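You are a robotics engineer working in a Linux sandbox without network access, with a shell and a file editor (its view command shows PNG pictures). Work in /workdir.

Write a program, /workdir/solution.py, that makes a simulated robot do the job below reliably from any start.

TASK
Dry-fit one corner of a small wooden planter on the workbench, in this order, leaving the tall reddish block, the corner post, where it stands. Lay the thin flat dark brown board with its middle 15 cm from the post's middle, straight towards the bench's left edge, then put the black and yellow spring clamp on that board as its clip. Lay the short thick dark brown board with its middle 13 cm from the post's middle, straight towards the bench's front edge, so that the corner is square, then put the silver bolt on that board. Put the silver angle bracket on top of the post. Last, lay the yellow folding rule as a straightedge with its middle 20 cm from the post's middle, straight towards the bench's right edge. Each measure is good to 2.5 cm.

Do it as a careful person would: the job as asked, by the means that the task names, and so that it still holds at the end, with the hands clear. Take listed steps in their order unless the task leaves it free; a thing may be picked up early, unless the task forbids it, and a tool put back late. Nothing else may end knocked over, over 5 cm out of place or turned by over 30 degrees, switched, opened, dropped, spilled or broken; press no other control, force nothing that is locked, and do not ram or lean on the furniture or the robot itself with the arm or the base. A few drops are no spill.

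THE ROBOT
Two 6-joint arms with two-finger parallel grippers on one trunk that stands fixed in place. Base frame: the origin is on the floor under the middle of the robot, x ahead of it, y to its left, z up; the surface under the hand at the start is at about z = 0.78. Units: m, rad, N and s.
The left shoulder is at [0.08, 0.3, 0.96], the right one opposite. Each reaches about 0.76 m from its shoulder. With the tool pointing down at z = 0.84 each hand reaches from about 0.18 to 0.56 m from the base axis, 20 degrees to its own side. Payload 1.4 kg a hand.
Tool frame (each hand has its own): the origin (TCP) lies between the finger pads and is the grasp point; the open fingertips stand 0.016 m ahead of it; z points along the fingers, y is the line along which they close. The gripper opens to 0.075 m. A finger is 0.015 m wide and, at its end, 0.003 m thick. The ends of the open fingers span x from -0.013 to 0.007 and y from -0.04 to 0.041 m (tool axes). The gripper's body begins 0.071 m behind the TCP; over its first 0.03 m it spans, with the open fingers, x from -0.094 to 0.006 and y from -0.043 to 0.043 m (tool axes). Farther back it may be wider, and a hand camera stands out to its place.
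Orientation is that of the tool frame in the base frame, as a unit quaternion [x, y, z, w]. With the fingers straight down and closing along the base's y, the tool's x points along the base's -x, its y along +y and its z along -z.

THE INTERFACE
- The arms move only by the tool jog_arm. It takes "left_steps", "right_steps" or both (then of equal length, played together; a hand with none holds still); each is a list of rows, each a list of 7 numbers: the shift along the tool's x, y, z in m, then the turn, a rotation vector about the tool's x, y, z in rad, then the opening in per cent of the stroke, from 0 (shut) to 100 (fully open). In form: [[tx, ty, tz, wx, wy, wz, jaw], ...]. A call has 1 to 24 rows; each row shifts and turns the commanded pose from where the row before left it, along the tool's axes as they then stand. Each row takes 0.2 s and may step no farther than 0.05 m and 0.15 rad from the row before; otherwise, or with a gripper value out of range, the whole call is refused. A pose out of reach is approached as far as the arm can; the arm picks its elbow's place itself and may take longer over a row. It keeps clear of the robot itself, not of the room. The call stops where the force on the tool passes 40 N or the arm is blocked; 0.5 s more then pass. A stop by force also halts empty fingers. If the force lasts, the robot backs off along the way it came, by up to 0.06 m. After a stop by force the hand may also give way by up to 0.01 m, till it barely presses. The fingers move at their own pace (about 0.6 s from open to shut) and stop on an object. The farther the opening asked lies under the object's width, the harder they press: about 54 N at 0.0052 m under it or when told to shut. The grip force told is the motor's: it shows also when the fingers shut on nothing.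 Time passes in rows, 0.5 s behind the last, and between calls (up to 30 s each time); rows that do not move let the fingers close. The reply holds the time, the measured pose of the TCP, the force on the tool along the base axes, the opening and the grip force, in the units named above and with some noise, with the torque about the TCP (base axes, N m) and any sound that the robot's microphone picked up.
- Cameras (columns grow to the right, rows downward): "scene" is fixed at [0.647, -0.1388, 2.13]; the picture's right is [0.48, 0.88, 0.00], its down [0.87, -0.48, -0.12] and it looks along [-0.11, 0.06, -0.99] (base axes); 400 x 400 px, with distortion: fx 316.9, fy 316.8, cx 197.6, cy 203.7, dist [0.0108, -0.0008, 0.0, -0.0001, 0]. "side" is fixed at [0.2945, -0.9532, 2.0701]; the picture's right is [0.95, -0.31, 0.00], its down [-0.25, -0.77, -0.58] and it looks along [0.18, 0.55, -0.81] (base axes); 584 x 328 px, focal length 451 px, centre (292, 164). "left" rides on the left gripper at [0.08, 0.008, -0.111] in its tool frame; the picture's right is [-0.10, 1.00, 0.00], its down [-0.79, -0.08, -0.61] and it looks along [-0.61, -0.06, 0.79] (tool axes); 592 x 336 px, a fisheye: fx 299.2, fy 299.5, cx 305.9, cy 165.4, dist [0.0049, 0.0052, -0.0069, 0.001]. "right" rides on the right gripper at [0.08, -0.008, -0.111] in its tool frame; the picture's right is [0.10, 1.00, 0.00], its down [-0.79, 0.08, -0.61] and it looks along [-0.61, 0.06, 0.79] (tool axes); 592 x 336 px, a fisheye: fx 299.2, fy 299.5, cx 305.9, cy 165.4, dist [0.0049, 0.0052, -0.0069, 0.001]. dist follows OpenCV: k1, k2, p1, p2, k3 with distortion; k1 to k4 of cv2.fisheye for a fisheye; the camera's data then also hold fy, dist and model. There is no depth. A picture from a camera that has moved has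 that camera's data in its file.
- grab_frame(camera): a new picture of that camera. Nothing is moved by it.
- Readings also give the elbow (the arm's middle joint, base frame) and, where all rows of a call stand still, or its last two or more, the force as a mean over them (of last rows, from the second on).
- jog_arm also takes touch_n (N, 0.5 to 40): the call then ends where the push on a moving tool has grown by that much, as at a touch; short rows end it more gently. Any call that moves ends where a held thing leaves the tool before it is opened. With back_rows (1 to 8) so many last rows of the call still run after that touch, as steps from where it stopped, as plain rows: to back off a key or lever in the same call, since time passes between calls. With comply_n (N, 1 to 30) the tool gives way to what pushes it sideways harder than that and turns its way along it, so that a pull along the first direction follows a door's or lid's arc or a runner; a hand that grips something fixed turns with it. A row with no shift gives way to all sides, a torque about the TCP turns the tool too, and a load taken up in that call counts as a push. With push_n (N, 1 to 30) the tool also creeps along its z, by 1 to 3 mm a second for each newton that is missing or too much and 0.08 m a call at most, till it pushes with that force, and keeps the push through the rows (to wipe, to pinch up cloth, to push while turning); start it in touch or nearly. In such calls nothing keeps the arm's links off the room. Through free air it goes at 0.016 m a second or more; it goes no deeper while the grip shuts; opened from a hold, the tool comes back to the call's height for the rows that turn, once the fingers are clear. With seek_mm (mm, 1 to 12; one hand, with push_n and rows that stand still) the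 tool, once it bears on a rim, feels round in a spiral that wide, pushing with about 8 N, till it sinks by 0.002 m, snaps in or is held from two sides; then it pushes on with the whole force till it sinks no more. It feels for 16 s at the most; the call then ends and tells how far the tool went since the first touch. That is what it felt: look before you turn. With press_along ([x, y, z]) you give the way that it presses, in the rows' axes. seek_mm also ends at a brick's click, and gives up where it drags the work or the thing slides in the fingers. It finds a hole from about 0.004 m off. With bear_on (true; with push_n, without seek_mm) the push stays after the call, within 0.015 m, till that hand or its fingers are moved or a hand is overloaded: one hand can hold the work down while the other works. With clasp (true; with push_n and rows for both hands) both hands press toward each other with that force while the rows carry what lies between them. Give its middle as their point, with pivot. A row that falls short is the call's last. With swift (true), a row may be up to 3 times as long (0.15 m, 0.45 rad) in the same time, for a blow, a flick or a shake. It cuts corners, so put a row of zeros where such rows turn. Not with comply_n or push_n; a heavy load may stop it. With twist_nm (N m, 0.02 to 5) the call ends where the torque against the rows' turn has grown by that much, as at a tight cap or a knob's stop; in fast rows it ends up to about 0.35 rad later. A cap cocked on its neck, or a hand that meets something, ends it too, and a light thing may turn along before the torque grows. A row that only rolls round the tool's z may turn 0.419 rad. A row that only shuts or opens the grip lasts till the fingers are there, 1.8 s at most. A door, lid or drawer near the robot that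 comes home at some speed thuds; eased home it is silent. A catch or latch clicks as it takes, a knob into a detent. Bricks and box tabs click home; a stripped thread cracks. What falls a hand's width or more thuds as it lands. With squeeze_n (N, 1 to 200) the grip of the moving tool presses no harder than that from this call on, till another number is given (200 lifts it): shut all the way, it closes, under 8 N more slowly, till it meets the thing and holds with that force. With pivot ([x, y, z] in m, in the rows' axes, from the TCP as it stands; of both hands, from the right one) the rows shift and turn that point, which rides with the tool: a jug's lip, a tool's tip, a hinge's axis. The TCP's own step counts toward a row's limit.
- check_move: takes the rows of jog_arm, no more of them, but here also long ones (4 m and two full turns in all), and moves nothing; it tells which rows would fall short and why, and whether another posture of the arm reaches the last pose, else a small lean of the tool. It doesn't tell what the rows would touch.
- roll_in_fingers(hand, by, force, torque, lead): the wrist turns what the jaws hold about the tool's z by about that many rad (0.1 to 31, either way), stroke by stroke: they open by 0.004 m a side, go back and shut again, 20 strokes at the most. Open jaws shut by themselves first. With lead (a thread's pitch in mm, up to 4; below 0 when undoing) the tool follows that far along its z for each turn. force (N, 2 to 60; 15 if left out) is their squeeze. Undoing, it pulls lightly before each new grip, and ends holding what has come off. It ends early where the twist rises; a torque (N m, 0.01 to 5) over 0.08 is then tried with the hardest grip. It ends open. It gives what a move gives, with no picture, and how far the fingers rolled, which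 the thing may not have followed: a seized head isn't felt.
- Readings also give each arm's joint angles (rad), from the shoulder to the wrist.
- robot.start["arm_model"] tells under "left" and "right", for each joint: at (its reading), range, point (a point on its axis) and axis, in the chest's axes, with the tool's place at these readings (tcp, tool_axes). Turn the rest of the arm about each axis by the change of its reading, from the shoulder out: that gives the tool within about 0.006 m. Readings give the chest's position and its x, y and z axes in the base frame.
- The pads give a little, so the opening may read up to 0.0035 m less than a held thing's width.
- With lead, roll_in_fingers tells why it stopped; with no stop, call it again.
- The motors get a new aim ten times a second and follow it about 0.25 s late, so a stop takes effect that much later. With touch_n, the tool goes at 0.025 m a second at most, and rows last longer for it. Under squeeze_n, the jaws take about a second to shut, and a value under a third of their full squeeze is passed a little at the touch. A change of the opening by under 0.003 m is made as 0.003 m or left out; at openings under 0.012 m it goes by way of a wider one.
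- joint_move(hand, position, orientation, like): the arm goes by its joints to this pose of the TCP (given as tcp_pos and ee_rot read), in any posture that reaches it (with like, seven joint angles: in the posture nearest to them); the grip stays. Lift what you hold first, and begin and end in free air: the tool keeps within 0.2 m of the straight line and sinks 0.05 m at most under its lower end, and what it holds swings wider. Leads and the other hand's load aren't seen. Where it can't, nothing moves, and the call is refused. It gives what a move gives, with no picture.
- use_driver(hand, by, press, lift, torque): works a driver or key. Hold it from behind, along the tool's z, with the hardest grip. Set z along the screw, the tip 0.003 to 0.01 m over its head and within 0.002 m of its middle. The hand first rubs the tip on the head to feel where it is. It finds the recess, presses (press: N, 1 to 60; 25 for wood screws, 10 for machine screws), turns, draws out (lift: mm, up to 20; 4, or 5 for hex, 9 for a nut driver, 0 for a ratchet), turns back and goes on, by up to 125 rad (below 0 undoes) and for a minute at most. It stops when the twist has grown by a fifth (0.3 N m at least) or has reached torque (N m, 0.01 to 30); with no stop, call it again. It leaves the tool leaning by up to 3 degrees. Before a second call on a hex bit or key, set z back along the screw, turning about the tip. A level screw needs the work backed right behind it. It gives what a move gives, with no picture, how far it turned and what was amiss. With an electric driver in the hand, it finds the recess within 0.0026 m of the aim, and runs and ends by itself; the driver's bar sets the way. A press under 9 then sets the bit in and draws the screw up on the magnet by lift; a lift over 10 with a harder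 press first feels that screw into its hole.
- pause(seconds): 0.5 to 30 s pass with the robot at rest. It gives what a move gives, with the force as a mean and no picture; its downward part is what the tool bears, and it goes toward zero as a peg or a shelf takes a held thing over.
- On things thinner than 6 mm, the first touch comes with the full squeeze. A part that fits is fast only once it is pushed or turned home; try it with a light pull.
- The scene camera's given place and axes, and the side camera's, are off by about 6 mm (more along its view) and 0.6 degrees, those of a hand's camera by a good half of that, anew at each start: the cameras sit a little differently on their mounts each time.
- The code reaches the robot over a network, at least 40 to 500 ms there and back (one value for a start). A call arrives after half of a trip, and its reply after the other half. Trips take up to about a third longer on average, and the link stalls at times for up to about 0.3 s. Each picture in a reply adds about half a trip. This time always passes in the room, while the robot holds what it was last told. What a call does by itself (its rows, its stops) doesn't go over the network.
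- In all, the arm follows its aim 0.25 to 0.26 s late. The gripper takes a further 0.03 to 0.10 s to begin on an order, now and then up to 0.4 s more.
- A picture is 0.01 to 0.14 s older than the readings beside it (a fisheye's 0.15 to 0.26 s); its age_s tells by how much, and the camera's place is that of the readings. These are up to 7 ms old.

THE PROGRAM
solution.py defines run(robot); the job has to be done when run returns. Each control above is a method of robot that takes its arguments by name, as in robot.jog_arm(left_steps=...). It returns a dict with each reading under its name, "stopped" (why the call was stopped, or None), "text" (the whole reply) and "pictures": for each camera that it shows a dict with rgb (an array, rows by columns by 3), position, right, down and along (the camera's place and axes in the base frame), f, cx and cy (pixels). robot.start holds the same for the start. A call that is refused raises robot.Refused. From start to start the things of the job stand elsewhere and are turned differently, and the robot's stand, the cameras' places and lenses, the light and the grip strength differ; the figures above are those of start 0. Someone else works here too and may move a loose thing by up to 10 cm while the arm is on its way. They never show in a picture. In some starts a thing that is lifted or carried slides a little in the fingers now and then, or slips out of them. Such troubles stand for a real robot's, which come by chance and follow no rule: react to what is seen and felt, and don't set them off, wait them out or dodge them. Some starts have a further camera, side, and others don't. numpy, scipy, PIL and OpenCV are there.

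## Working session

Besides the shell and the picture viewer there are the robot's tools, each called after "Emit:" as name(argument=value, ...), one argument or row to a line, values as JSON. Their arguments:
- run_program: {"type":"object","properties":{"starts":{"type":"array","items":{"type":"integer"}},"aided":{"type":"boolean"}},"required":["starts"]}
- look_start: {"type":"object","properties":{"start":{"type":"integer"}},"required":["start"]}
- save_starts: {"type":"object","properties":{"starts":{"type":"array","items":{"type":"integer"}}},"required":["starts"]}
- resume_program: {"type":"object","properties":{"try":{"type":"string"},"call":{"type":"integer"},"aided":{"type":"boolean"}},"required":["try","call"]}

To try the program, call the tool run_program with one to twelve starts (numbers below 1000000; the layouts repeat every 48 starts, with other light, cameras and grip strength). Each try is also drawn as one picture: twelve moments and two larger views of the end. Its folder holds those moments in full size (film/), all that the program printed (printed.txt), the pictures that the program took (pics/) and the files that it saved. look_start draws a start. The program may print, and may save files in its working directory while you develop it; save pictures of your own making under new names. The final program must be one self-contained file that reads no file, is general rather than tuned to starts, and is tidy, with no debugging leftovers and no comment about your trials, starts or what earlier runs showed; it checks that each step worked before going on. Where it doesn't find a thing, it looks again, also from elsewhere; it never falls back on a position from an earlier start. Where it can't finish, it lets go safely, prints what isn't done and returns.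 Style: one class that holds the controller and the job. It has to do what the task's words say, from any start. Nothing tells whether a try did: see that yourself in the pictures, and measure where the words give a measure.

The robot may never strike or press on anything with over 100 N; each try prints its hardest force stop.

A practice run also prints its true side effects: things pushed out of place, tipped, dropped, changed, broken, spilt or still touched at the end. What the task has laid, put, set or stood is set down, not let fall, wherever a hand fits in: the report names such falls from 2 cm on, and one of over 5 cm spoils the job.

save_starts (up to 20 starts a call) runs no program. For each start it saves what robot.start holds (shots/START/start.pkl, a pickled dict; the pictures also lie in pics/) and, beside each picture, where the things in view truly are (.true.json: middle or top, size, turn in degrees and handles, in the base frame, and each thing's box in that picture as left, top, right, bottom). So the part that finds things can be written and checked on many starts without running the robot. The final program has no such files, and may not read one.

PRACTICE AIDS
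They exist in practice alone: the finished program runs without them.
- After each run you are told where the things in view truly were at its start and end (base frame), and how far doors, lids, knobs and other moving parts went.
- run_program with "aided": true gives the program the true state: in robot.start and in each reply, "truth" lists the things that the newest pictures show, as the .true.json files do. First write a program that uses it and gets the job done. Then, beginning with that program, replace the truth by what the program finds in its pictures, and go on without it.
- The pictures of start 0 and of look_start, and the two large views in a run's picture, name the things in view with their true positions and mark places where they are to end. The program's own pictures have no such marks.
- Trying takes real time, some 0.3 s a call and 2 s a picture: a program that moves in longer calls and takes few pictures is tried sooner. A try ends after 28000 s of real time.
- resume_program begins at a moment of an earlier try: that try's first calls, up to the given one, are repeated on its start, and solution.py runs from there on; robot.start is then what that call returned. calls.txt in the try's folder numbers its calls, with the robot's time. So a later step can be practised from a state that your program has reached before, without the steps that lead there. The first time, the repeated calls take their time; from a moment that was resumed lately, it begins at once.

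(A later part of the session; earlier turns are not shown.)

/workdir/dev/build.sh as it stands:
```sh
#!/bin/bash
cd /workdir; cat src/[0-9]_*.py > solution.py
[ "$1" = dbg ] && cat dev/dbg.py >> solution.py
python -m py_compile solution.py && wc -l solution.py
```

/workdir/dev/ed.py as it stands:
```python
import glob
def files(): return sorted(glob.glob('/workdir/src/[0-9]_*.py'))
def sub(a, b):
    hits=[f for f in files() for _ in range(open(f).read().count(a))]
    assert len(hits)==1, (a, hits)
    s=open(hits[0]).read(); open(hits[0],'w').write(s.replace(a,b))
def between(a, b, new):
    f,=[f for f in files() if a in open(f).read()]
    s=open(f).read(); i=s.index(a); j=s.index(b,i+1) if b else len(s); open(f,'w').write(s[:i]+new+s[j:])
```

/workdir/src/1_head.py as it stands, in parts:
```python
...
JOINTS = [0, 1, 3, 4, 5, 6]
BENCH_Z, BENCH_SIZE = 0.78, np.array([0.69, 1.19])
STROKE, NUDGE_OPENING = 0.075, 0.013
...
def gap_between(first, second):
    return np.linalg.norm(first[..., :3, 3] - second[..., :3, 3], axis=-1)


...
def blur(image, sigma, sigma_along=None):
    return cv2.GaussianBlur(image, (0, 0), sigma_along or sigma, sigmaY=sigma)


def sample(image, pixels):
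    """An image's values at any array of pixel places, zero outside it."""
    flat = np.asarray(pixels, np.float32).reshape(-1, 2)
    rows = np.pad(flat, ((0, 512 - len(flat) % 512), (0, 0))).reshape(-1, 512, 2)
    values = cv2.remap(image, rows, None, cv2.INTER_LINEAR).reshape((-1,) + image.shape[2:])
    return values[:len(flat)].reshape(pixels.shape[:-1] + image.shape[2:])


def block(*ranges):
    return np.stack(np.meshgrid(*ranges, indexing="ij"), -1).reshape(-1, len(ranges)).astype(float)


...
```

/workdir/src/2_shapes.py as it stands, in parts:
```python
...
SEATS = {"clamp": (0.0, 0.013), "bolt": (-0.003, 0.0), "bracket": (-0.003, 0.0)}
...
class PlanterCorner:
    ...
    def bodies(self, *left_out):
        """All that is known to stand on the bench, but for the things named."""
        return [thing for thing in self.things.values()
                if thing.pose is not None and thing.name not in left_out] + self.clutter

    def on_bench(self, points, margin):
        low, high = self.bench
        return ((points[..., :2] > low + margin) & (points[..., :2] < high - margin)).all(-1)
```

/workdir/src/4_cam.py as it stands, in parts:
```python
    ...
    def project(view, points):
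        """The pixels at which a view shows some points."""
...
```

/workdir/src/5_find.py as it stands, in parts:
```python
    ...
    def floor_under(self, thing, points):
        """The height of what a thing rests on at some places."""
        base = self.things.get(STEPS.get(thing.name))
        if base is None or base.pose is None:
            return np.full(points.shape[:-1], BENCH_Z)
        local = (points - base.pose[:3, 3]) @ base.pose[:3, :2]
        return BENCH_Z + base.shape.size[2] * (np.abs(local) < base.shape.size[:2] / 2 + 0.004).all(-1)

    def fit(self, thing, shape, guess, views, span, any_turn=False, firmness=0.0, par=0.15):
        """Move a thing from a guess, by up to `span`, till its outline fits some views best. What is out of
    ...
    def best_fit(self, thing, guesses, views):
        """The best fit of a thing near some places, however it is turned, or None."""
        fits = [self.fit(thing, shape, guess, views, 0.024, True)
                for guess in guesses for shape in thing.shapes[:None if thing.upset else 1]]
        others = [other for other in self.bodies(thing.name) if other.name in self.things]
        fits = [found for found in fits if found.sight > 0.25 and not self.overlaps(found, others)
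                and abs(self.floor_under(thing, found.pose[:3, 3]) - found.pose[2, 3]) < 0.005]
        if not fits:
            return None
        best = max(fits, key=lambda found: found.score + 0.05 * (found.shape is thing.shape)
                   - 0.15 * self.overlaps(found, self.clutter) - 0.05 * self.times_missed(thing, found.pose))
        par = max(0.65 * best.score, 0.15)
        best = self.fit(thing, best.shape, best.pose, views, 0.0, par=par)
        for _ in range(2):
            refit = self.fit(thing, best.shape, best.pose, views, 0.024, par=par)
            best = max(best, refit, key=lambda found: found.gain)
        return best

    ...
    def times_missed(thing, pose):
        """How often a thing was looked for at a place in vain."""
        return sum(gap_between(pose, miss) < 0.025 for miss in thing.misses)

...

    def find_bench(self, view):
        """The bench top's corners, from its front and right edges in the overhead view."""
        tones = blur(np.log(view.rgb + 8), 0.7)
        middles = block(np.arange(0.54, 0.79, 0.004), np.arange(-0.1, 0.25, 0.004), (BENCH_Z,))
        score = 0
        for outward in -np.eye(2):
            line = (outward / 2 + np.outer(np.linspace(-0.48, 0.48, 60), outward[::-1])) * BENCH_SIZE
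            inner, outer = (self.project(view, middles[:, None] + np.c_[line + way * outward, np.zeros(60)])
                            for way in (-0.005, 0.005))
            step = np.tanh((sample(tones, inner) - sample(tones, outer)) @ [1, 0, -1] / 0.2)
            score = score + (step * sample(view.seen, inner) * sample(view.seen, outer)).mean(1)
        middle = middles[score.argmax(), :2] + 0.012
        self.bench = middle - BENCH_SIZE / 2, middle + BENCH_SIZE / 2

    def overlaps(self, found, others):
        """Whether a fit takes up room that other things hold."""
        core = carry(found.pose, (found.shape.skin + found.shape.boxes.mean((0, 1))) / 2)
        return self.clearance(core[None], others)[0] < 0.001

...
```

```bash
cd /workdir && PYTHONPATH=dev python - <<'E'
from ed import *
sub('''BENCH_Z, BENCH_SIZE = 0.78, np.array([0.69, 1.19])''','''BENCH_Z, BENCH_SIZE, APRON = 0.78, np.array([0.69, 1.19]), 0.22''')
between('''    def find_bench(self, view):''','''            step = np.tanh((sample(tones, inner)''','''    def find_bench(self, view):
        """The bench top's corners, from the front and the right of the bench's outline in the overhead view.
        Where the camera looks from outside, that outline is the lower edge of the apron."""
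        tones = blur(np.log(view.rgb + 8), 0.7)
        middles = block(np.arange(0.54, 0.79, 0.004), np.arange(-0.1, 0.25, 0.004), (BENCH_Z,))
        score = 0
        for outward in -np.eye(3)[:2]:
            line = (outward[:2] / 2 + np.outer(np.linspace(-0.48, 0.48, 60), outward[1::-1])) * BENCH_SIZE
            edges = middles[:, None] + np.c_[line, np.zeros(60)]
            edges[..., 2] -= APRON * ((view.pose[:3, 3] - edges) @ outward > 0)
            inner, outer = (self.project(view, edges + way * outward) for way in (-0.005, 0.005))
''')
between('''        """The best fit of a thing near some places, however it is turned, or None."""''','''        par = max(0.65 * best.score, 0.15)''','''        """The best fit of a thing near some places, however it is turned, or None. It has to rest on something,
        and it is less likely where the thing was missed, in clutter, or far from where it was last seen well."""
        fits = [self.fit(thing, shape, guess, views, 0.024, True)
                for guess in guesses for shape in thing.shapes[:None if thing.upset else 1]]
        others = [other for other in self.bodies(thing.name) if other.name in self.things]
        fits = [found for found in fits if found.sight > 0.25 and not self.overlaps(found, others)
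                and abs(self.floor_under(thing, found.pose[:3, 3]) - found.pose[2, 3]) < 0.005
                and self.on_bench(found.pose[:3, 3], -0.015 * (thing.name not in SEATS))]
        if not fits:
            return None
        best = max(fits, key=lambda found: found.score + 0.05 * (found.shape is thing.shape)
                   - 0.15 * self.overlaps(found, self.clutter) - 0.05 * self.times_missed(thing, found.pose)
                   - 0.15 * (thing.checked and gap_between(found.pose, thing.pose) > 0.13))
''')
sub("gap_between(pose, miss) < 0.025","gap_between(pose, miss) < 0.035")
E
grep -n "def find_bench" -A18 src/5_find.py; grep -n "def best_fit" -A22 src/5_find.py; cd dev;  OMP_NUM_THREADS=1 timeout 560 python s7.py | tail -38 | cut -c1-200
```

```text
183:    def find_bench(self, view):
184-        """The bench top's corners, from the front and the right of the bench's outline in the overhead view.
185-        Where the camera looks from outside, that outline is the lower edge of the apron."""
186-        tones = blur(np.log(view.rgb + 8), 0.7)
187-        middles = block(np.arange(0.54, 0.79, 0.004), np.arange(-0.1, 0.25, 0.004), (BENCH_Z,))
188-        score = 0
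189-        for outward in -np.eye(3)[:2]:
190-            line = (outward[:2] / 2 + np.outer(np.linspace(-0.48, 0.48, 60), outward[1::-1])) * BENCH_SIZE
191-            edges = middles[:, None] + np.c_[line, np.zeros(60)]
192-            edges[..., 2] -= APRON * ((view.pose[:3, 3] - edges) @ outward > 0)
193-            inner, outer = (self.project(view, edges + way * outward) for way in (-0.005, 0.005))
194-            step = np.tanh((sample(tones, inner) - sample(tones, outer)) @ [1, 0, -1] / 0.2)
195-            score = score + (step * sample(view.seen, inner) * sample(view.seen, outer)).mean(1)
196-        middle = middles[score.argmax(), :2] + 0.012
197-        self.bench = middle - BENCH_SIZE / 2, middle + BENCH_SIZE / 2
198-
199-    def overlaps(self, found, others):
200-        """Whether a fit takes up room that other things hold."""
201-        core = carry(found.pose, (found.shape.skin + found.shape.boxes.mean((0, 1))) / 2)
154:    def best_fit(self, thing, guesses, views):
155-        """The best fit of a thing near some places, however it is turned, or None. It has to rest on something,
156-        and it is less likely where the thing was missed, in clutter, or far from where it was last seen well."""
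157-        fits = [self.fit(thing, shape, guess, views, 0.024, True)
158-                for guess in guesses for shape in thing.shapes[:None if thing.upset else 1]]
159-        others = [other for other in self.bodies(thing.name) if other.name in self.things]
160-        fits = [found for found in fits if found.sight > 0.25 and not self.overlaps(found, others)
161-                and abs(self.floor_under(thing, found.pose[:3, 3]) - found.pose[2, 3]) < 0.005
162-                and self.on_bench(found.pose[:3, 3], -0.015 * (thing.name not in SEATS))]
163-        if not fits:
164-            return None
165-        best = max(fits, key=lambda found: found.score + 0.05 * (found.shape is thing.shape)
166-                   - 0.15 * self.overlaps(found, self.clutter) - 0.05 * self.times_missed(thing, found.pose)
167-                   - 0.15 * (thing.checked and gap_between(found.pose, thing.pose) > 0.13))
168-        par = max(0.65 * best.score, 0.15)
169-        best = self.fit(thing, best.shape, best.pose, views, 0.0, par=par)
170-        for _ in range(2):
171-            refit = self.fit(thing, best.shape, best.pose, views, 0.024, par=par)
172-            best = max(best, refit, key=lambda found: found.gain)
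173-        return best
174-
175-    @staticmethod
176-    def times_missed(thing, pose):
71 [0.94366197 1.1971831 ] [4.93874399 3.6679799 ] [-10.  -6.] [12.  9.]
(34, np.float64(3.0), np.float64(3.0), (2, 'rule'), array([320., 290.]), np.float64(2.12))
(166, np.float64(1.0), np.float64(-2.0), (2, 'rule'), array([264., 136.]), np.float64(2.04))
(22, np.float64(-0.0), np.float64(-3.0), (3, 'rule'), array([163., 139.]), np.float64(2.03))
(12, np.float64(2.0), np.float64(0.0), (3, 'rule'), array([372., 716.]), np.float64(2.16))
(32, np.float64(-6.0), np.float64(0.0), (3, 'rule'), array([381., 447.]), np.float64(2.15))
(214, np.float64(-1.0), np.float64(2.0), (4, 'rule'), array([610., 645.]), np.float64(2.08))
(35, np.float64(5.0), np.float64(-4.0), (8, 'rule'), array([167., 646.]), np.float64(2.15))
(29, np.float64(5.0), np.float64(6.0), (8, 'rule'), array([131., 692.]), np.float64(2.16))
(110, np.float64(4.0), np.float64(9.0), (14, 'thin board'), array([289., 196.]), np.float64(2.1))
(62, np.float64(3.0), np.float64(6.0), (15, 'thin board'), array([-80., 414.]), np.float64(2.12))
[]

(-192, -9, 3, np.float64(2.09))
(-162, -9, 20, np.float64(2.06))
(-161, -10, 182, np.float64(2.06))
(-116, 6, 4, np.float64(2.07))
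(-103, 6, 16, np.float64(2.06))
(-80, 3, 62, np.float64(2.12))
(-62, 12, 27, np.float64(2.1))
(-52, 9, 81, np.float64(2.06))
(-45, 2, 2, np.float64(2.07))
(-2, 3, 148, np.float64(2.14))
(58, -5, 102, np.float64(2.15))
(101, 1, 10, np.float64(2.15))
(120, 1, 57, np.float64(2.12))
(131, 5, 29, np.float64(2.16))
(144, -1, 9, np.float64(2.11))
(149, -6, 212, np.float64(2.14))
(163, 0, 22, np.float64(2.03))
(167, 5, 35, np.float64(2.15))
(174, -1, 24, np.float64(2.11))
(179, 4, 1, np.float64(2.14))
(189, -5, 54, np.float64(2.17))
(264, 1, 166, np.float64(2.04))
(265, -5, 23, np.float64(2.09))
(267, -1, 75, np.float64(2.13))
[(136, -2, 166), (139, -3, 22), (154, -1, 6), (168, 3, 23), (187, -2, 7), (196, 9, 110), (204, 3, 15), (206, 2, 21)]
```

```bash
cd /workdir && PYTHONPATH=dev python - <<'E'
from ed import *
sub("-0.015 * (thing.name not in SEATS))]","-0.025 * (thing.name not in SEATS))]")
E
grep -n -B14 -A6 "clamp isn't" runs/031_start38/log.txt | grep -v "glide\|feel" | cut -c1-200 | head -60; echo ======; grep -n -B12 -A14 "get hold of the bolt" runs/031_start134/log.txt | cut -c1-200
```

```text
110-[118 307s]       fingers 75 -> 74.9 N 0.1 F [-1. -0.  0.]
112-[122 313s]    look left reg [-0.3  1.5 -1. ] h189
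113-[122 313s]    fit clamp 0.38/0.84 was (1 -1 0d) now (1 -1 0d)
114-[122 313s]    inspect clamp 1 0.38/0.84 (1 -1 0d)
115-[125 320s]    look left reg [-0.5 -1.2 -3.4] h116
116-[125 320s]    inspect clamp 2 0.30/0.83 (2 -2 1d)
117-[128 327s]    look left reg [ 0.1  3.7 -2.5] h134
118-[128 327s]    inspect clamp 3 0.29/0.83 (3 -1 -0d)
119:The clamp isn't where it seemed to be.
120-[131 337s]    track thin board change 0.290 score 0.32/0.77
121-[131 337s]    rival thin board 0.36 (-0 -3 2d)
122-[131 337s]    adopt clamp 0.36/1.00 (-3 0 -2d)
123-[131 337s] survey thin *(3 -3 4d) post*(6 3 0d) thick*(-0 -1 -0d) rule*(-1 2 0d) clamp(-3 0 -2d) brack*(-2 -0 1d) bolt*(-0 2 0d)
124-[134 349s]    look left reg [1.  0.3 1. ] h304
125-[137 355s]    look left reg [ 1.  -0.4  0.3] h294
--
129-[151 386s]    look right reg [0.5 0.3 0.8] h283
130-[154 391s]    look right reg [ 1.  -3.8 -2.1] h258
131-[154 391s]    adopt post 0.42/1.00 (5 3 0d)
132-[154 391s]    rival clamp 0.32 (2 -2 0d)
133-[154 391s]    adopt clamp 0.32/1.00 (2 -2 0d)
134-[154 391s] sweep  thin *(3 -4 4d) post*(5 3 0d) thick*(-0 -2 -0d) rule*(-0 1 0d) clamp(2 -2 0d) brack*(-1 -1 1d) bolt*(0 1 0d) S [0. 0. 0. 0.]
135-[157 426s] survey thin *(3 -4 4d) post*(5 3 0d) thick*(-0 -2 -0d) rule*(-0 1 0d) clamp(2 -2 0d) brack*(-1 -1 1d) bolt*(0 1 0d)
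136-[160 433s]    look left reg [-0.1  0.6 -0.7] h184
137-[160 433s]    fit clamp 0.38/0.82 was (2 -2 -0d) now (2 -2 -0d)
138-[160 433s]    inspect clamp 1 0.38/0.82 (2 -2 -0d)
139-[163 440s]    look left reg [-0.5 -3.1 -2.1] h116
140-[163 440s]    inspect clamp 2 0.31/0.81 (3 -3 1d)
141-[166 447s]    look left reg [ 0.   3.3 -1.9] h133
142-[166 447s]    inspect clamp 3 0.28/0.84 (6 -2 -0d)
143:The clamp isn't where it seemed to be.
144-[169 457s]    adopt clamp 0.36/1.00 (-3 0 -2d)
145-[169 457s] survey thin *(3 -4 4d) post*(5 3 0d) thick*(-0 -2 -0d) rule*(-0 1 0d) clamp(-3 0 -2d) brack*(-1 -1 1d) bolt*(0 1 0d)
146-[172 468s]    look left reg [1.  0.2 0.5] h305
147-[175 475s]    look left reg [ 0.4 -0.1 -0.1] h300
148-[178 482s]    look left reg [-0.1  0.3 -0.4] h263
149-[182 492s]    look right reg [-1.2  0.2  0.5] h281
======
130-[137 319s]    adopt thick board 0.76/1.00 (-1 -1 -1d)
131-[137 319s]    track bolt change 0.033 score 0.36/1.00
132-[137 319s]    rival bolt 0.37 (146 323 71d)
133-[137 319s] survey thin *(0 -4 1d) post*(6 6 0d) thick*(-1 -1 -1d) rule*(-2 -2 -0d) clamp*(3 -1 0d) brack*(-2 -1 -0d) bolt*(-0 0 -1d)
134-[137 319s] PICK bolt left w10 open50 tilt48 slant17 cost6.6 at [ 0.547 -0.085  0.796] entry [-0.026 -0.002  0.034]
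135-[141 331s]    look left reg [ 0.9  3.2 -2.3] h69
136-[141 331s]    fit bolt 0.56/1.00 was (-0 0 -1d) now (7 3 -0d)
137-[141 331s]    reconciled (6 3 -0d) tool [-0.  -0.1 -0.2]
138-[142 333s]       glide [-1.5 -3.1 -0.4] F [-10.  11.  -0.] w49.5
139-[143 334s]       glide [0.8 1.1 0.9] F [-5.  5.  1.] w49.5
140-[144 336s]       feel  [ 0.6 -0.5  1.9] F [-6.  7.  0.] w49.5
141-[145 338s]       fingers 0 -> 0.0 N 42.2 F [-1.  0.  2.]
142:Setback: the fingers didn't get hold of the bolt
143-[147 340s]       fingers 50 -> 50.1 N 0.1 F [-1. -1.  1.]
144-[148 342s]       glide [-3.1 -0.6 -2.7] F [ 6. -7. -1.] w50.1
145-[152 349s]    adopt bolt 0.37/0.56 (144 326 88d)
146-[152 349s] survey thin *(0 -4 1d) post*(6 6 0d) thick*(-1 -1 -1d) rule*(-2 -2 -0d) clamp*(3 -1 0d) brack*(-2 -1 -0d) bolt(144 326 88d)
147-[155 357s]    look left reg [-0.2  1.5 -0.2] h138
148-[155 357s]    fit bolt 0.24/0.47 was (134 344 -95d) now (134 344 -95d)
149-[155 357s]    inspect bolt 1 0.24/0.47 (134 344 -95d)
150-[158 364s]    look left reg [1.2 1.3 1. ] h208
151-[158 364s]    inspect bolt 2 0.20/0.46 (137 345 -82d)
152-[161 371s]    look left reg [-0.5 -2.1 -0.6] h115
153-[161 371s]    inspect bolt 3 0.17/0.44 (135 350 -89d)
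154-The bolt isn't where it seemed to be.
155-[164 377s]    adopt bolt 0.37/0.57 (143 326 88d)
156-[164 377s] survey thin *(0 -4 1d) post*(6 6 0d) thick*(-1 -1 -1d) rule*(-2 -2 -0d) clamp*(3 -1 0d) brack*(-2 -1 -0d) bolt(143 326 88d)
```

```bash
cd /workdir && for s in 38 86 134; do echo == $s; grep -n -A12 "PICK bracket right\|NUDGE" runs/031_start$s/log.txt | grep -v "survey\|look " | cut -c1-190 | head -28; done
```

```text
== 38
209:[234 630s] PICK bracket right w3 open49 tilt64 slant42 cost41.5 at [ 0.752 -0.072  0.835] entry [-0.042 -0.018  0.037]
211-[238 643s]    fit bracket 0.82/0.75 was (-3 1 1d) now (-5 -0 -0d)
212-[238 643s]    reconciled (-4 0 -0d) tool [-0.   0.   0.1]
213-[239 645s]       glide [ 0.3 -1.2 -2.4] F [ 5.  1. -2.] w49.0
214-[241 652s]       feel  [0.8 2.6 3.7] F [-8. -3.  2.] w49.0
215-[242 654s]       feel  [-0.3 -1.4 -3. ] F [-3. -1. -0.] w49.0
216-[243 655s]       feel  [1.4 2.3 6.3] F [12.  3. -2.] w49.0
217-[244 657s]       feel  [ 1.4 -0.8  2.9] F [ 3.  1. -1.] w49.0
218-[245 658s]       fingers 0 -> 1.4 N 57.9 F [ 2. -0.  0.]
219-[246 662s]       glide [ -3.8  -1.9 -11.5] F [10.  4. -3.] w1.4
220-[247 664s]       glide [1.3 1.3 3.1] F [11.  4. -3.] w1.4
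221-[247 664s] PUT bracket [ 0.59 -0.    0.78] yaw90 exit [0.    0.    0.043]
== 86
170:[172 408s] PICK bracket right w3 open49 tilt64 slant42 cost40.7 at [ 0.751 -0.07   0.835] entry [-0.042 -0.018  0.037]
172-[176 417s]    fit bracket 0.92/0.69 was (-1 -1 1d) now (-1 -1 -1d)
173-[176 417s]    reconciled (-1 -1 -1d) tool [0. 0. 0.]
174-[177 419s]       glide [ 0.2  0.7 -2.1] F [ 7.  2. -2.] w49.0
175-[179 426s]       feel  [0.3 1.2 4.6] F [-9. -3.  1.] w49.0
176-[180 427s]       feel  [-0.1  1.1  0.4] F [-14.  -5.   3.] w49.0
177-[181 428s]       fingers 0 -> 1.7 N 58.0 F [-5. -0.  1.]
178-[182 433s]       glide [-2.1 -1.1 -8.6] F [ 7.  3. -2.] w1.7
179-[183 434s]       glide [-2.2  1.7 -2.8] F [ 7.  3. -2.] w1.7
180-[183 434s] PUT bracket [ 0.59 -0.    0.78] yaw90 exit [0.    0.    0.043]
182-[187 439s]       glide [-0.2 -0.1  0.4] F [-2. -2. -2.] w1.7
== 134
203:[216 505s] NUDGE bracket right from [ 0.74  -0.041] to [0.704 0.023] turn-35 travel [-0.074  0.074  0.   ] z [ 0.93  0.   -0.37] x [-0.  1. -0.] cost-9
204-The bracket is nudged at call 216
206-[221 520s]       glide [ 1.  -2.2 -0.4] F [-16.  -4.   3.] w12.9
207-[222 523s]       feel  [-0.2  0.2  0.1] F [-15.  -4.   6.] w12.9
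208-[223 525s]       feel  [-0.6 -0.5 -1.2] F [ 8.  1. -2.] w12.9
209-[224 527s]       feel  [ 0.1 -0.8  0.5] F [-0. -2. -1.] w12.9
210-[225 528s]       feel  [-0.3 -1.1 -1.3] F [ 5.  2. -3.] w12.9
211-[226 530s]       feel  [-1.1  1.5 -1.3] F [ 7.  2. -4.] w12.9
212-[227 531s]       glide [-0.2 -0.4 -0.9] F [-4. -1.  1.] w12.9
213-[228 533s]       glide [-0.2 -0.1  0.4] F [ 0.  0. -2.] w12.9
214-[232 540s]    track bracket change 0.120 score 0.05/1.00
215-[232 540s]    rival bracket 0.38 (-3 2 -177d)
--
222:[236 558s] PICK bracket right w3 open49 tilt64 slant34 cost39.4 at [ 0.741 -0.044  0.835] entry [-0.036 -0.016  0.032]
224-[239 566s]    fit bracket 0.82/0.82 was (-3 1 0d) now (1 6 1d)
225-[239 566s]    reconciled (-1 4 1d) tool [ 0.3 -0.3 -0.4]
226-[240 568s]       glide [1.3 2.5 6.5] F [-9. -3.  1.] w49.0
227-[241 569s]       glide [-0.2 -0.6 -1.4] F [0. 1. 2.] w49.0
228-[243 577s]       feel  [-0.2  0.5 -0.2] F [ 1. -1.  1.] w49.0
229-[244 578s]       fingers 0 -> 1.6 N 57.6 F [ 1. -1.  0.]
230-[245 583s]       glide [-2.7 -3.2 -9.7] F [10.  3. -1.] w1.6
231-[246 584s]       glide [-0.8  0.2 -4.1] F [-2. -1. -3.] w1.6
232-[246 584s] PUT bracket [ 0.59 -0.    0.78] yaw90 exit [0.    0.    0.035]
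234-[250 590s]       glide [-0.7 -1.6 -4.3] F [-5. -3.  1.] w1.6
```

```bash
cd /workdir && mkdir -p bak6 && cp src/*.py bak6/ && dev/build.sh dbg
```

```text
1855 solution.py
```

Emit:
run_program(
  starts=[182,230,3,20,32],
  aided=true,
)

```text
start 182: the program ran to its end; ended at 682 s after 281 calls; force stops 0; side effects: none; picture: runs/032_start182/film.png
truly, at the start (base frame, m): walnut offcut middle [0.421, 0.263, 0.79], turned -90.0 degrees; workbench top top [0.71, 0.16, 0.78], turned -90.0 degrees; spring clamp middle [0.51, 0.183, 0.792], turned -97.0 degrees; walnut offcut middle [0.451, 0.02, 0.8], turned 0.0 degrees; bolt middle [0.556, -0.09, 0.789], turned 22.0 degrees; angle bracket middle [0.736, -0.046, 0.81], turned 156.0 degrees; cherry block middle [0.741, 0.125, 0.845], turned -90.0 degrees; folding rule middle [0.57, -0.279, 0.797], turned -90.0 degrees; left bench drawer middle [0.575, 0.422, 0.645], slid to 0.0 (shut 0.0, open 0.36); right bench drawer middle [0.575, -0.103, 0.645], slid to 0.0 (shut 0.0, open 0.36); wood screw middle [0.75, 0.402, 0.809], turned -48.0 degrees; peg holder middle [0.744, 0.47, 0.826], turned -85.0 degrees; wood screw middle [0.738, 0.538, 0.809], turned -85.0 degrees; pencil middle [0.801, -0.38, 0.784], turned -90.0 degrees
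truly, at the end (base frame, m): walnut offcut middle [0.741, 0.277, 0.79], turned -91.0 degrees; workbench top top [0.71, 0.16, 0.78], turned -90.0 degrees; spring clamp middle [0.74, 0.266, 0.812], turned 180.0 degrees; walnut offcut middle [0.609, 0.127, 0.8], turned 180.0 degrees; bolt middle [0.613, 0.13, 0.829], turned 15.0 degrees; angle bracket middle [0.732, 0.131, 0.94], turned 68.0 degrees; cherry block middle [0.741, 0.125, 0.845], turned -90.0 degrees; folding rule middle [0.737, -0.078, 0.797], turned 84.0 degrees
truly, parts that move: left bench drawer slides from 0 (shut) to 360 (open) mm: 0 at the start, 0 to 0 on the way, 0 at the end; right bench drawer slides from 0 (shut) to 360 (open) mm: 0 at the start, 0 to 0 on the way, 0 at the end; clamp screw turns from 0 (shut) to 360 (open) degrees: -0 at the start, -0 to -0 on the way, -0 at the end; clamp pad slides from -18 (shut) to 120 (open) mm: -0 at the start, -0 to -0 on the way, -0 at the end; light switch turns from -25 (shut) to 25 (open) degrees: 25 at the start, 25 to 25 on the way, 25 at the end
All steps are done and measured.
RESULT post 0 | thin  0,2,-1d,h20 clamp -1,-11,z22 thick -2,2,0d,h40 bolt 4,3,z29 brack -9,6,z95 rule -4,-3,-6d,h34

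start 230: the program ran to its end; ended at 662 s after 294 calls; force stops 0; side effects: none; picture: runs/032_start230/film.png
truly, at the start (base frame, m): walnut offcut middle [0.421, 0.263, 0.79], turned -90.0 degrees; workbench top top [0.71, 0.16, 0.78], turned -90.0 degrees; spring clamp middle [0.51, 0.183, 0.792], turned -97.0 degrees; walnut offcut middle [0.451, 0.02, 0.8], turned 0.0 degrees; bolt middle [0.556, -0.09, 0.789], turned 22.0 degrees; angle bracket middle [0.736, -0.046, 0.81], turned 156.0 degrees; cherry block middle [0.741, 0.125, 0.845], turned -90.0 degrees; folding rule middle [0.57, -0.279, 0.797], turned -90.0 degrees; left bench drawer middle [0.575, 0.422, 0.645], slid to 0.0 (shut 0.0, open 0.36); right bench drawer middle [0.575, -0.103, 0.645], slid to 0.0 (shut 0.0, open 0.36); wood screw middle [0.75, 0.402, 0.809], turned -48.0 degrees; peg holder middle [0.744, 0.47, 0.826], turned -85.0 degrees; pencil middle [0.801, -0.38, 0.784], turned -90.0 degrees; wood screw middle [0.738, 0.538, 0.809], turned -85.0 degrees
truly, at the end (base frame, m): walnut offcut middle [0.743, 0.274, 0.79], turned -91.0 degrees; workbench top top [0.71, 0.16, 0.78], turned -90.0 degrees; spring clamp middle [0.745, 0.26, 0.812], turned 179.0 degrees; walnut offcut middle [0.614, 0.124, 0.8], turned 0.0 degrees; bolt middle [0.617, 0.126, 0.829], turned 25.0 degrees; angle bracket middle [0.733, 0.13, 0.94], turned 70.0 degrees; cherry block middle [0.741, 0.125, 0.845], turned -90.0 degrees; folding rule middle [0.741, -0.072, 0.797], turned 91.0 degrees
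truly, parts that move: left bench drawer slides from 0 (shut) to 360 (open) mm: 0 at the start, 0 to 0 on the way, 0 at the end; right bench drawer slides from 0 (shut) to 360 (open) mm: 0 at the start, 0 to 0 on the way, 0 at the end; clamp pad slides from -18 (shut) to 120 (open) mm: -0 at the start, -0 to -0 on the way, -0 at the end; clamp screw turns from 0 (shut) to 360 (open) degrees: -0 at the start, -0 to -0 on the way, -0 at the end; light switch turns from -25 (shut) to 25 (open) degrees: 25 at the start, 25 to 25 on the way, 25 at the end
The bracket is nudged at call 182
All steps are done and measured.
RESULT post 0 | thin  2,-1,-1d,h20 clamp 2,-14,z22 thick 3,-1,0d,h40 bolt 3,2,z29 brack -8,5,z95 rule 0,3,1d,h34

start 3: the program ran to its end; ended at 498 s after 218 calls; force stops 0; side effects: none; picture: runs/032_start3/film.png
truly, at the start (base frame, m): walnut offcut middle [0.36, 0.252, 0.79], turned -90.0 degrees; workbench top top [0.66, 0.11, 0.78], turned -90.0 degrees; spring clamp middle [0.512, 0.174, 0.792], turned 127.0 degrees; walnut offcut middle [0.543, -0.096, 0.8], turned 0.0 degrees; bolt middle [0.562, -0.298, 0.789], turned -111.0 degrees; angle bracket middle [0.658, -0.177, 0.81], turned -103.0 degrees; cherry block middle [0.573, -0.006, 0.845], turned -90.0 degrees; folding rule middle [0.395, -0.266, 0.797], turned -90.0 degrees; wood screw middle [0.656, 0.376, 0.809], turned -48.0 degrees; left bench drawer middle [0.525, 0.372, 0.645], slid to 0.0 (shut 0.0, open 0.36); peg holder middle [0.65, 0.444, 0.826], turned -85.0 degrees; right bench drawer middle [0.525, -0.153, 0.645], slid to 0.0 (shut 0.0, open 0.36); wood screw middle [0.644, 0.512, 0.809], turned -85.0 degrees; pencil middle [0.751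, -0.43, 0.784], turned -90.0 degrees
truly, at the end (base frame, m): walnut offcut middle [0.579, 0.144, 0.79], turned -92.0 degrees; workbench top top [0.66, 0.11, 0.78], turned -90.0 degrees; spring clamp middle [0.577, 0.134, 0.812], turned 178.0 degrees; walnut offcut middle [0.447, 0.001, 0.8], turned 179.0 degrees; bolt middle [0.448, 0.003, 0.829], turned 177.0 degrees; angle bracket middle [0.579, -0.003, 0.94], turned -50.0 degrees; cherry block middle [0.573, -0.006, 0.845], turned -90.0 degrees; folding rule middle [0.569, -0.204, 0.797], turned 89.0 degrees
truly, parts that move: left bench drawer slides from 0 (shut) to 360 (open) mm: 0 at the start, 0 to 0 on the way, 0 at the end; right bench drawer slides from 0 (shut) to 360 (open) mm: 0 at the start, 0 to 0 on the way, 0 at the end; clamp screw turns from 0 (shut) to 360 (open) degrees: -0 at the start, -0 to -0 on the way, -0 at the end; clamp pad slides from -18 (shut) to 120 (open) mm: -0 at the start, -0 to -0 on the way, -0 at the end
All steps are done and measured.
RESULT post 0 | thin  6,0,-2d,h20 clamp -2,-10,z22 thick 4,7,-1d,h40 bolt 1,2,z29 brack 6,3,z95 rule -4,2,-1d,h34

start 20: the program ran to its end; ended at 462 s after 201 calls; force stops 0; side effects: none; picture: runs/032_start20/film.png
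truly, at the start (base frame, m): walnut offcut middle [0.388, 0.135, 0.79], turned -90.0 degrees; workbench top top [0.66, 0.16, 0.78], turned -90.0 degrees; spring clamp middle [0.572, 0.123, 0.792], turned -112.0 degrees; walnut offcut middle [0.353, -0.177, 0.8], turned 0.0 degrees; bolt middle [0.455, -0.158, 0.789], turned 104.0 degrees; angle bracket middle [0.538, -0.191, 0.81], turned -126.0 degrees; cherry block middle [0.516, -0.028, 0.845], turned -90.0 degrees; folding rule middle [0.378, -0.355, 0.797], turned -90.0 degrees; peg holder middle [0.65, 0.407, 0.826], turned -85.0 degrees; left bench drawer middle [0.525, 0.422, 0.645], slid to 0.0 (shut 0.0, open 0.36); wood screw middle [0.644, 0.475, 0.809], turned -85.0 degrees; right bench drawer middle [0.525, -0.103, 0.645], slid to 0.0 (shut 0.0, open 0.36); pencil middle [0.751, -0.38, 0.784], turned -90.0 degrees; wood screw middle [0.679, 0.623, 0.809], turned -47.0 degrees
truly, at the end (base frame, m): walnut offcut middle [0.516, 0.126, 0.79], turned -90.0 degrees; workbench top top [0.66, 0.16, 0.78], turned -90.0 degrees; spring clamp middle [0.517, 0.135, 0.812], turned 0.0 degrees; walnut offcut middle [0.387, -0.028, 0.8], turned 1.0 degrees; bolt middle [0.386, -0.028, 0.829], turned 180.0 degrees; angle bracket middle [0.514, -0.025, 0.94], turned -151.0 degrees; cherry block middle [0.516, -0.028, 0.845], turned -90.0 degrees; folding rule middle [0.519, -0.228, 0.797], turned 91.0 degrees
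truly, parts that move: left bench drawer slides from 0 (shut) to 360 (open) mm: 0 at the start, 0 to 0 on the way, 0 at the end; right bench drawer slides from 0 (shut) to 360 (open) mm: 0 at the start, 0 to 0 on the way, 0 at the end; clamp pad slides from -18 (shut) to 120 (open) mm: -0 at the start, -0 to -0 on the way, -0 at the end; clamp screw turns from 0 (shut) to 360 (open) degrees: -0 at the start, -0 to -0 on the way, -0 at the end
Setback (stop at call 79)
Setback: stopped in row 10 (left hand): the held thing left the tool; the commanded pose is now the measured one
All steps are done and measured.
RESULT post 0 | thin  0,4,0d,h20 clamp 1,9,z22 thick 1,0,1d,h40 bolt -1,0,z29 brack -2,3,z95 rule 3,0,1d,h34

start 32: the program ran to its end; ended at 541 s after 239 calls; force stops 0; side effects: none; picture: runs/032_start32/film.png
truly, at the start (base frame, m): walnut offcut middle [0.417, 0.23, 0.79], turned -90.0 degrees; workbench top top [0.71, 0.16, 0.78], turned -90.0 degrees; spring clamp middle [0.548, 0.185, 0.792], turned 110.0 degrees; walnut offcut middle [0.395, -0.121, 0.8], turned 0.0 degrees; bolt middle [0.579, -0.291, 0.789], turned 86.0 degrees; angle bracket middle [0.612, -0.205, 0.81], turned 2.0 degrees; cherry block middle [0.613, 0.031, 0.845], turned -90.0 degrees; folding rule middle [0.362, -0.304, 0.797], turned -90.0 degrees; wood screw middle [0.706, 0.35, 0.809], turned -48.0 degrees; left bench drawer middle [0.575, 0.422, 0.645], slid to 0.0 (shut 0.0, open 0.36); peg holder middle [0.7, 0.418, 0.826], turned -85.0 degrees; right bench drawer middle [0.575, -0.103, 0.645], slid to 0.0 (shut 0.0, open 0.36); wood screw middle [0.694, 0.486, 0.809], turned -85.0 degrees; pencil middle [0.801, -0.38, 0.784],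 turned -90.0 degrees
truly, at the end (base frame, m): walnut offcut middle [0.612, 0.178, 0.79], turned -91.0 degrees; workbench top top [0.71, 0.16, 0.78], turned -90.0 degrees; spring clamp middle [0.611, 0.167, 0.812], turned -179.0 degrees; walnut offcut middle [0.483, 0.033, 0.8], turned 180.0 degrees; bolt middle [0.481, 0.034, 0.829], turned 167.0 degrees; angle bracket middle [0.626, 0.042, 0.94], turned 32.0 degrees; cherry block middle [0.613, 0.031, 0.845], turned -90.0 degrees; folding rule middle [0.611, -0.165, 0.797], turned 90.0 degrees
truly, parts that move: left bench drawer slides from 0 (shut) to 360 (open) mm: 0 at the start, 0 to 0 on the way, 0 at the end; right bench drawer slides from 0 (shut) to 360 (open) mm: 0 at the start, 0 to 0 on the way, 0 at the end; clamp screw turns from 0 (shut) to 360 (open) degrees: -0 at the start, -0 to -0 on the way, -0 at the end; clamp pad slides from -18 (shut) to 120 (open) mm: -0 at the start, -0 to -0 on the way, -0 at the end
All steps are done and measured.
RESULT post 0 | thin  -1,-3,-1d,h20 clamp -1,-11,z22 thick 0,2,0d,h40 bolt -2,1,z29 brack 13,11,z95 rule -2,4,0d,h34
```

```bash
cd /workdir && dev/build.sh && cp solution.py solution_v2.py && awk 'length>120' solution.py | wc -l && grep -n "truth\|open(\|pickle\|DEBUG" solution.py; python -m pyflakes solution.py 2>/dev/null
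```

```text
1739 solution.py
0
```

Emit:
run_program(
  starts=[40,41,42,43,44],
)

```text
start 40: the program ran to its end; ended at 491 s after 232 calls; force stops 0; side effects: none; picture: runs/033_start40/film.png
truly, at the start (base frame, m): walnut offcut middle [0.374, 0.267, 0.79], turned -90.0 degrees; workbench top top [0.66, 0.16, 0.78], turned -90.0 degrees; spring clamp middle [0.543, 0.312, 0.792], turned 126.0 degrees; walnut offcut middle [0.363, 0.048, 0.8], turned 0.0 degrees; bolt middle [0.529, -0.263, 0.789], turned 12.0 degrees; angle bracket middle [0.492, -0.064, 0.81], turned 56.0 degrees; cherry block middle [0.657, 0.062, 0.845], turned -90.0 degrees; folding rule middle [0.352, -0.151, 0.797], turned -90.0 degrees; left bench drawer middle [0.525, 0.422, 0.645], slid to 0.0 (shut 0.0, open 0.36); wood screw middle [0.656, 0.45, 0.809], turned -48.0 degrees; right bench drawer middle [0.525, -0.103, 0.645], slid to 0.0 (shut 0.0, open 0.36); peg holder middle [0.65, 0.518, 0.826], turned -85.0 degrees; pencil middle [0.751, -0.38, 0.784], turned -90.0 degrees; wood screw middle [0.644, 0.586, 0.809], turned -85.0 degrees
truly, at the end (base frame, m): walnut offcut middle [0.663, 0.207, 0.79], turned -91.0 degrees; workbench top top [0.66, 0.16, 0.78], turned -90.0 degrees; spring clamp middle [0.663, 0.194, 0.812], turned 180.0 degrees; walnut offcut middle [0.534, 0.063, 0.8], turned 180.0 degrees; bolt middle [0.535, 0.067, 0.829], turned 9.0 degrees; angle bracket middle [0.658, 0.067, 0.94], turned 60.0 degrees; cherry block middle [0.657, 0.062, 0.845], turned -90.0 degrees; folding rule middle [0.652, -0.134, 0.797], turned 89.0 degrees
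truly, parts that move: left bench drawer slides from 0 (shut) to 360 (open) mm: 0 at the start, 0 to 0 on the way, 0 at the end; right bench drawer slides from 0 (shut) to 360 (open) mm: 0 at the start, 0 to 0 on the way, 0 at the end; clamp pad slides from -18 (shut) to 120 (open) mm: -0 at the start, -0 to -0 on the way, -0 at the end; clamp screw turns from 0 (shut) to 360 (open) degrees: -0 at the start, -0 to -0 on the way, -0 at the end
All steps are done and measured.

start 41: the program ran to its end; ended at 594 s after 255 calls; force stops 0; side effects: none; picture: runs/033_start41/film.png
truly, at the start (base frame, m): walnut offcut middle [0.403, 0.362, 0.79], turned -90.0 degrees; workbench top top [0.71, 0.16, 0.78], turned -90.0 degrees; spring clamp middle [0.575, 0.224, 0.792], turned 67.0 degrees; walnut offcut middle [0.478, -0.092, 0.8], turned 0.0 degrees; bolt middle [0.616, -0.081, 0.789], turned 103.0 degrees; angle bracket middle [0.77, -0.123, 0.81], turned 112.0 degrees; cherry block middle [0.758, 0.088, 0.845], turned -90.0 degrees; folding rule middle [0.574, -0.196, 0.797], turned -90.0 degrees; left bench drawer middle [0.575, 0.422, 0.645], slid to 0.0 (shut 0.0, open 0.36); right bench drawer middle [0.575, -0.103, 0.645], slid to 0.0 (shut 0.0, open 0.36); wood screw middle [0.744, 0.402, 0.809], turned -48.0 degrees; peg holder middle [0.738, 0.47, 0.826], turned -85.0 degrees; wood screw middle [0.732, 0.538, 0.809], turned -85.0 degrees; pencil middle [0.801, -0.38, 0.784], turned -90.0 degrees
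truly, at the end (base frame, m): walnut offcut middle [0.759, 0.242, 0.79], turned -91.0 degrees; workbench top top [0.71, 0.16, 0.78], turned -90.0 degrees; spring clamp middle [0.758, 0.262, 0.812], turned 16.0 degrees; walnut offcut middle [0.624, 0.091, 0.8], turned 0.0 degrees; bolt middle [0.625, 0.089, 0.829], turned 179.0 degrees; angle bracket middle [0.74, 0.085, 0.94], turned 111.0 degrees; cherry block middle [0.758, 0.088, 0.845], turned -90.0 degrees; folding rule middle [0.754, -0.109, 0.797], turned 90.0 degrees
truly, parts that move: left bench drawer slides from 0 (shut) to 360 (open) mm: 0 at the start, 0 to 0 on the way, 0 at the end; right bench drawer slides from 0 (shut) to 360 (open) mm: 0 at the start, 0 to 0 on the way, 0 at the end; clamp pad slides from -18 (shut) to 120 (open) mm: -0 at the start, -0 to -0 on the way, -0 at the end; clamp screw turns from 0 (shut) to 360 (open) degrees: -0 at the start, -0 to -0 on the way, -0 at the end; light switch turns from -25 (shut) to 25 (open) degrees: 25 at the start, 25 to 25 on the way, 25 at the end
All steps are done and measured.

start 42: the program ran to its end; ended at 503 s after 247 calls; force stops 0; side effects: none; picture: runs/033_start42/film.png
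truly, at the start (base frame, m): walnut offcut middle [0.419, 0.102, 0.79], turned -90.0 degrees; workbench top top [0.66, 0.06, 0.78], turned -90.0 degrees; spring clamp middle [0.5, 0.279, 0.792], turned -28.0 degrees; walnut offcut middle [0.439, -0.052, 0.8], turned 0.0 degrees; bolt middle [0.603, -0.372, 0.789], turned 0.0 degrees; angle bracket middle [0.736, -0.2, 0.81], turned 146.0 degrees; cherry block middle [0.614, 0.039, 0.845], turned -90.0 degrees; folding rule middle [0.53, -0.423, 0.797], turned -90.0 degrees; left bench drawer middle [0.525, 0.322, 0.645], slid to 0.0 (shut 0.0, open 0.36); right bench drawer middle [0.525, -0.203, 0.645], slid to 0.0 (shut 0.0, open 0.36); wood screw middle [0.695, 0.302, 0.809], turned -48.0 degrees; peg holder middle [0.689, 0.37, 0.826], turned -85.0 degrees; wood screw middle [0.683, 0.438, 0.809], turned -85.0 degrees; pencil middle [0.751, -0.48, 0.784], turned -90.0 degrees; wood screw middle [0.718, 0.586, 0.809], turned -47.0 degrees
truly, at the end (base frame, m): walnut offcut middle [0.615, 0.192, 0.79], turned -90.0 degrees; workbench top top [0.66, 0.06, 0.78], turned -90.0 degrees; spring clamp middle [0.617, 0.199, 0.812], turned 0.0 degrees; walnut offcut middle [0.483, 0.041, 0.8], turned 0.0 degrees; bolt middle [0.488, 0.04, 0.829], turned 10.0 degrees; angle bracket middle [0.62, 0.044, 0.94], turned 119.0 degrees; cherry block middle [0.614, 0.039, 0.845], turned -90.0 degrees; folding rule middle [0.615, -0.157, 0.797], turned 90.0 degrees
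truly, parts that move: left bench drawer slides from 0 (shut) to 360 (open) mm: 0 at the start, 0 to 0 on the way, 0 at the end; right bench drawer slides from 0 (shut) to 360 (open) mm: 0 at the start, 0 to 0 on the way, 0 at the end; clamp pad slides from -18 (shut) to 120 (open) mm: -0 at the start, -0 to -0 on the way, -0 at the end; clamp screw turns from 0 (shut) to 360 (open) degrees: -0 at the start, -0 to -0 on the way, -0 at the end
All steps are done and measured.

start 43: the program ran to its end; ended at 921 s after 387 calls; force stops 3, the hardest at 40 N; side effects: none; picture: runs/033_start43/film.png
truly, at the start (base frame, m): walnut offcut middle [0.34, 0.067, 0.79], turned -90.0 degrees; workbench top top [0.61, 0.16, 0.78], turned -90.0 degrees; spring clamp middle [0.455, 0.313, 0.792], turned -96.0 degrees; walnut offcut middle [0.44, -0.128, 0.8], turned 0.0 degrees; bolt middle [0.52, -0.334, 0.789], turned 85.0 degrees; angle bracket middle [0.644, -0.184, 0.81], turned 77.0 degrees; cherry block middle [0.591, 0.072, 0.845], turned -90.0 degrees; folding rule middle [0.416, -0.328, 0.797], turned -90.0 degrees; wood screw middle [0.606, 0.356, 0.809], turned -48.0 degrees; peg holder middle [0.6, 0.424, 0.826], turned -85.0 degrees; pencil middle [0.701, -0.38, 0.784], turned -90.0 degrees; wood screw middle [0.629, 0.64, 0.809], turned -47.0 degrees
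truly, at the end (base frame, m): walnut offcut middle [0.585, 0.219, 0.79], turned 89.0 degrees; workbench top top [0.61, 0.16, 0.78], turned -90.0 degrees; spring clamp middle [0.588, 0.203, 0.812], turned 179.0 degrees; walnut offcut middle [0.461, 0.076, 0.8], turned 180.0 degrees; bolt middle [0.456, 0.075, 0.829], turned -171.0 degrees; angle bracket middle [0.59, 0.076, 0.94], turned 121.0 degrees; cherry block middle [0.591, 0.072, 0.845], turned -90.0 degrees; folding rule middle [0.585, -0.129, 0.797], turned 89.0 degrees
truly, parts that move: clamp pad slides from -18 (shut) to 120 (open) mm: -0 at the start, -0 to -0 on the way, -0 at the end; right bench drawer slides from 0 (shut) to 360 (open) mm: 0 at the start, 0 to 0 on the way, 0 at the end; clamp screw turns from 0 (shut) to 360 (open) degrees: -0 at the start, -0 to -0 on the way, -0 at the end
Setback: no free way for the left arm
Setback: no free way for the left arm
Setback: stopped in row 19 (left hand): the force on the tool passed its limit at 40 N (the readings are from after the stop); the commanded pose is now the measured one
Setback: no free way for the left arm
Setback: no free way for the left arm
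Setback: stopped in row 24 (left hand): the arm was blocked; the commanded pose is now the measured one
Setback: stopped in row 14 (left hand): the force on the tool passed its limit at 40 N (the readings are from after the stop); the commanded pose is now the measured one
Setback: no free way for the left arm
Setback: stopped in row 5 (left hand): the force on the tool passed its limit at 40 N (the readings are from after the stop); the commanded pose is now the measured one
All steps are done and measured.

start 44: the program ran to its end; ended at 501 s after 215 calls; force stops 0; side effects: none; picture: runs/033_start44/film.png
truly, at the start (base frame, m): walnut offcut middle [0.299, 0.193, 0.79], turned -90.0 degrees; workbench top top [0.61, 0.11, 0.78], turned -90.0 degrees; spring clamp middle [0.432, 0.092, 0.792], turned 110.0 degrees; walnut offcut middle [0.296, -0.109, 0.8], turned 0.0 degrees; bolt middle [0.389, -0.21, 0.789], turned 126.0 degrees; angle bracket middle [0.542, -0.205, 0.81], turned 162.0 degrees; cherry block middle [0.465, -0.05, 0.845], turned -90.0 degrees; folding rule middle [0.443, -0.325, 0.797], turned -90.0 degrees; wood screw middle [0.606, 0.314, 0.809], turned -48.0 degrees; peg holder middle [0.6, 0.382, 0.826], turned -85.0 degrees; wood screw middle [0.594, 0.45, 0.809], turned -85.0 degrees; right bench drawer middle [0.475, -0.153, 0.645], slid to 0.0 (shut 0.0, open 0.36); pencil middle [0.701, -0.43, 0.784], turned -90.0 degrees; wood screw middle [0.629, 0.598, 0.809], turned -47.0 degrees; clamp holder middle [0.7, 0.587, 0.825], turned -84.0 degrees
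truly, at the end (base frame, m): walnut offcut middle [0.466, 0.104, 0.79], turned -89.0 degrees; workbench top top [0.61, 0.11, 0.78], turned -90.0 degrees; spring clamp middle [0.464, 0.097, 0.812], turned -179.0 degrees; walnut offcut middle [0.342, -0.052, 0.8], turned -179.0 degrees; bolt middle [0.34, -0.053, 0.829], turned -179.0 degrees; angle bracket middle [0.46, -0.052, 0.94], turned -148.0 degrees; cherry block middle [0.465, -0.05, 0.845], turned -90.0 degrees; folding rule middle [0.467, -0.249, 0.797], turned 91.0 degrees
truly, parts that move: right bench drawer slides from 0 (shut) to 360 (open) mm: 0 at the start, 0 to 0 on the way, 0 at the end; left bench drawer slides from 0 (shut) to 360 (open) mm: 0 at the start, 0 to 0 on the way, 0 at the end; clamp pad slides from -18 (shut) to 120 (open) mm: -0 at the start, -0 to -0 on the way, -0 at the end; clamp screw turns from 0 (shut) to 360 (open) degrees: -0 at the start, -0 to -0 on the way, -0 at the end
Setback: the bracket isn't before the fingers
Setback: stopped in row 5 (right hand): the held thing left the tool; the commanded pose is now the measured one
All steps are done and measured.
```

```bash
cd /workdir; ls runs/033_start43 runs/033_start43/film; ls runs/033_start43/pics | wc -l; grep -n -v "jog_arm$\|grab_frame$\|pause$" runs/033_start43/calls.txt | head -30
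```

```text
runs/033_start43:
calls.txt
film
film.png
pics
printed.txt
solution.py

runs/033_start43/film:
00_0s.png
01_126s.png
02_171s.png
03_277s.png
04_365s.png
05_523s.png
06_579s.png
07_678s.png
08_765s.png
09_862s.png
10_919s.png
11_921s.png
166
82:82 247.4 s joint_move
147:147 392.0 s joint_move
173:173 452.4 s joint_move
217:217 552.5 s joint_move
```

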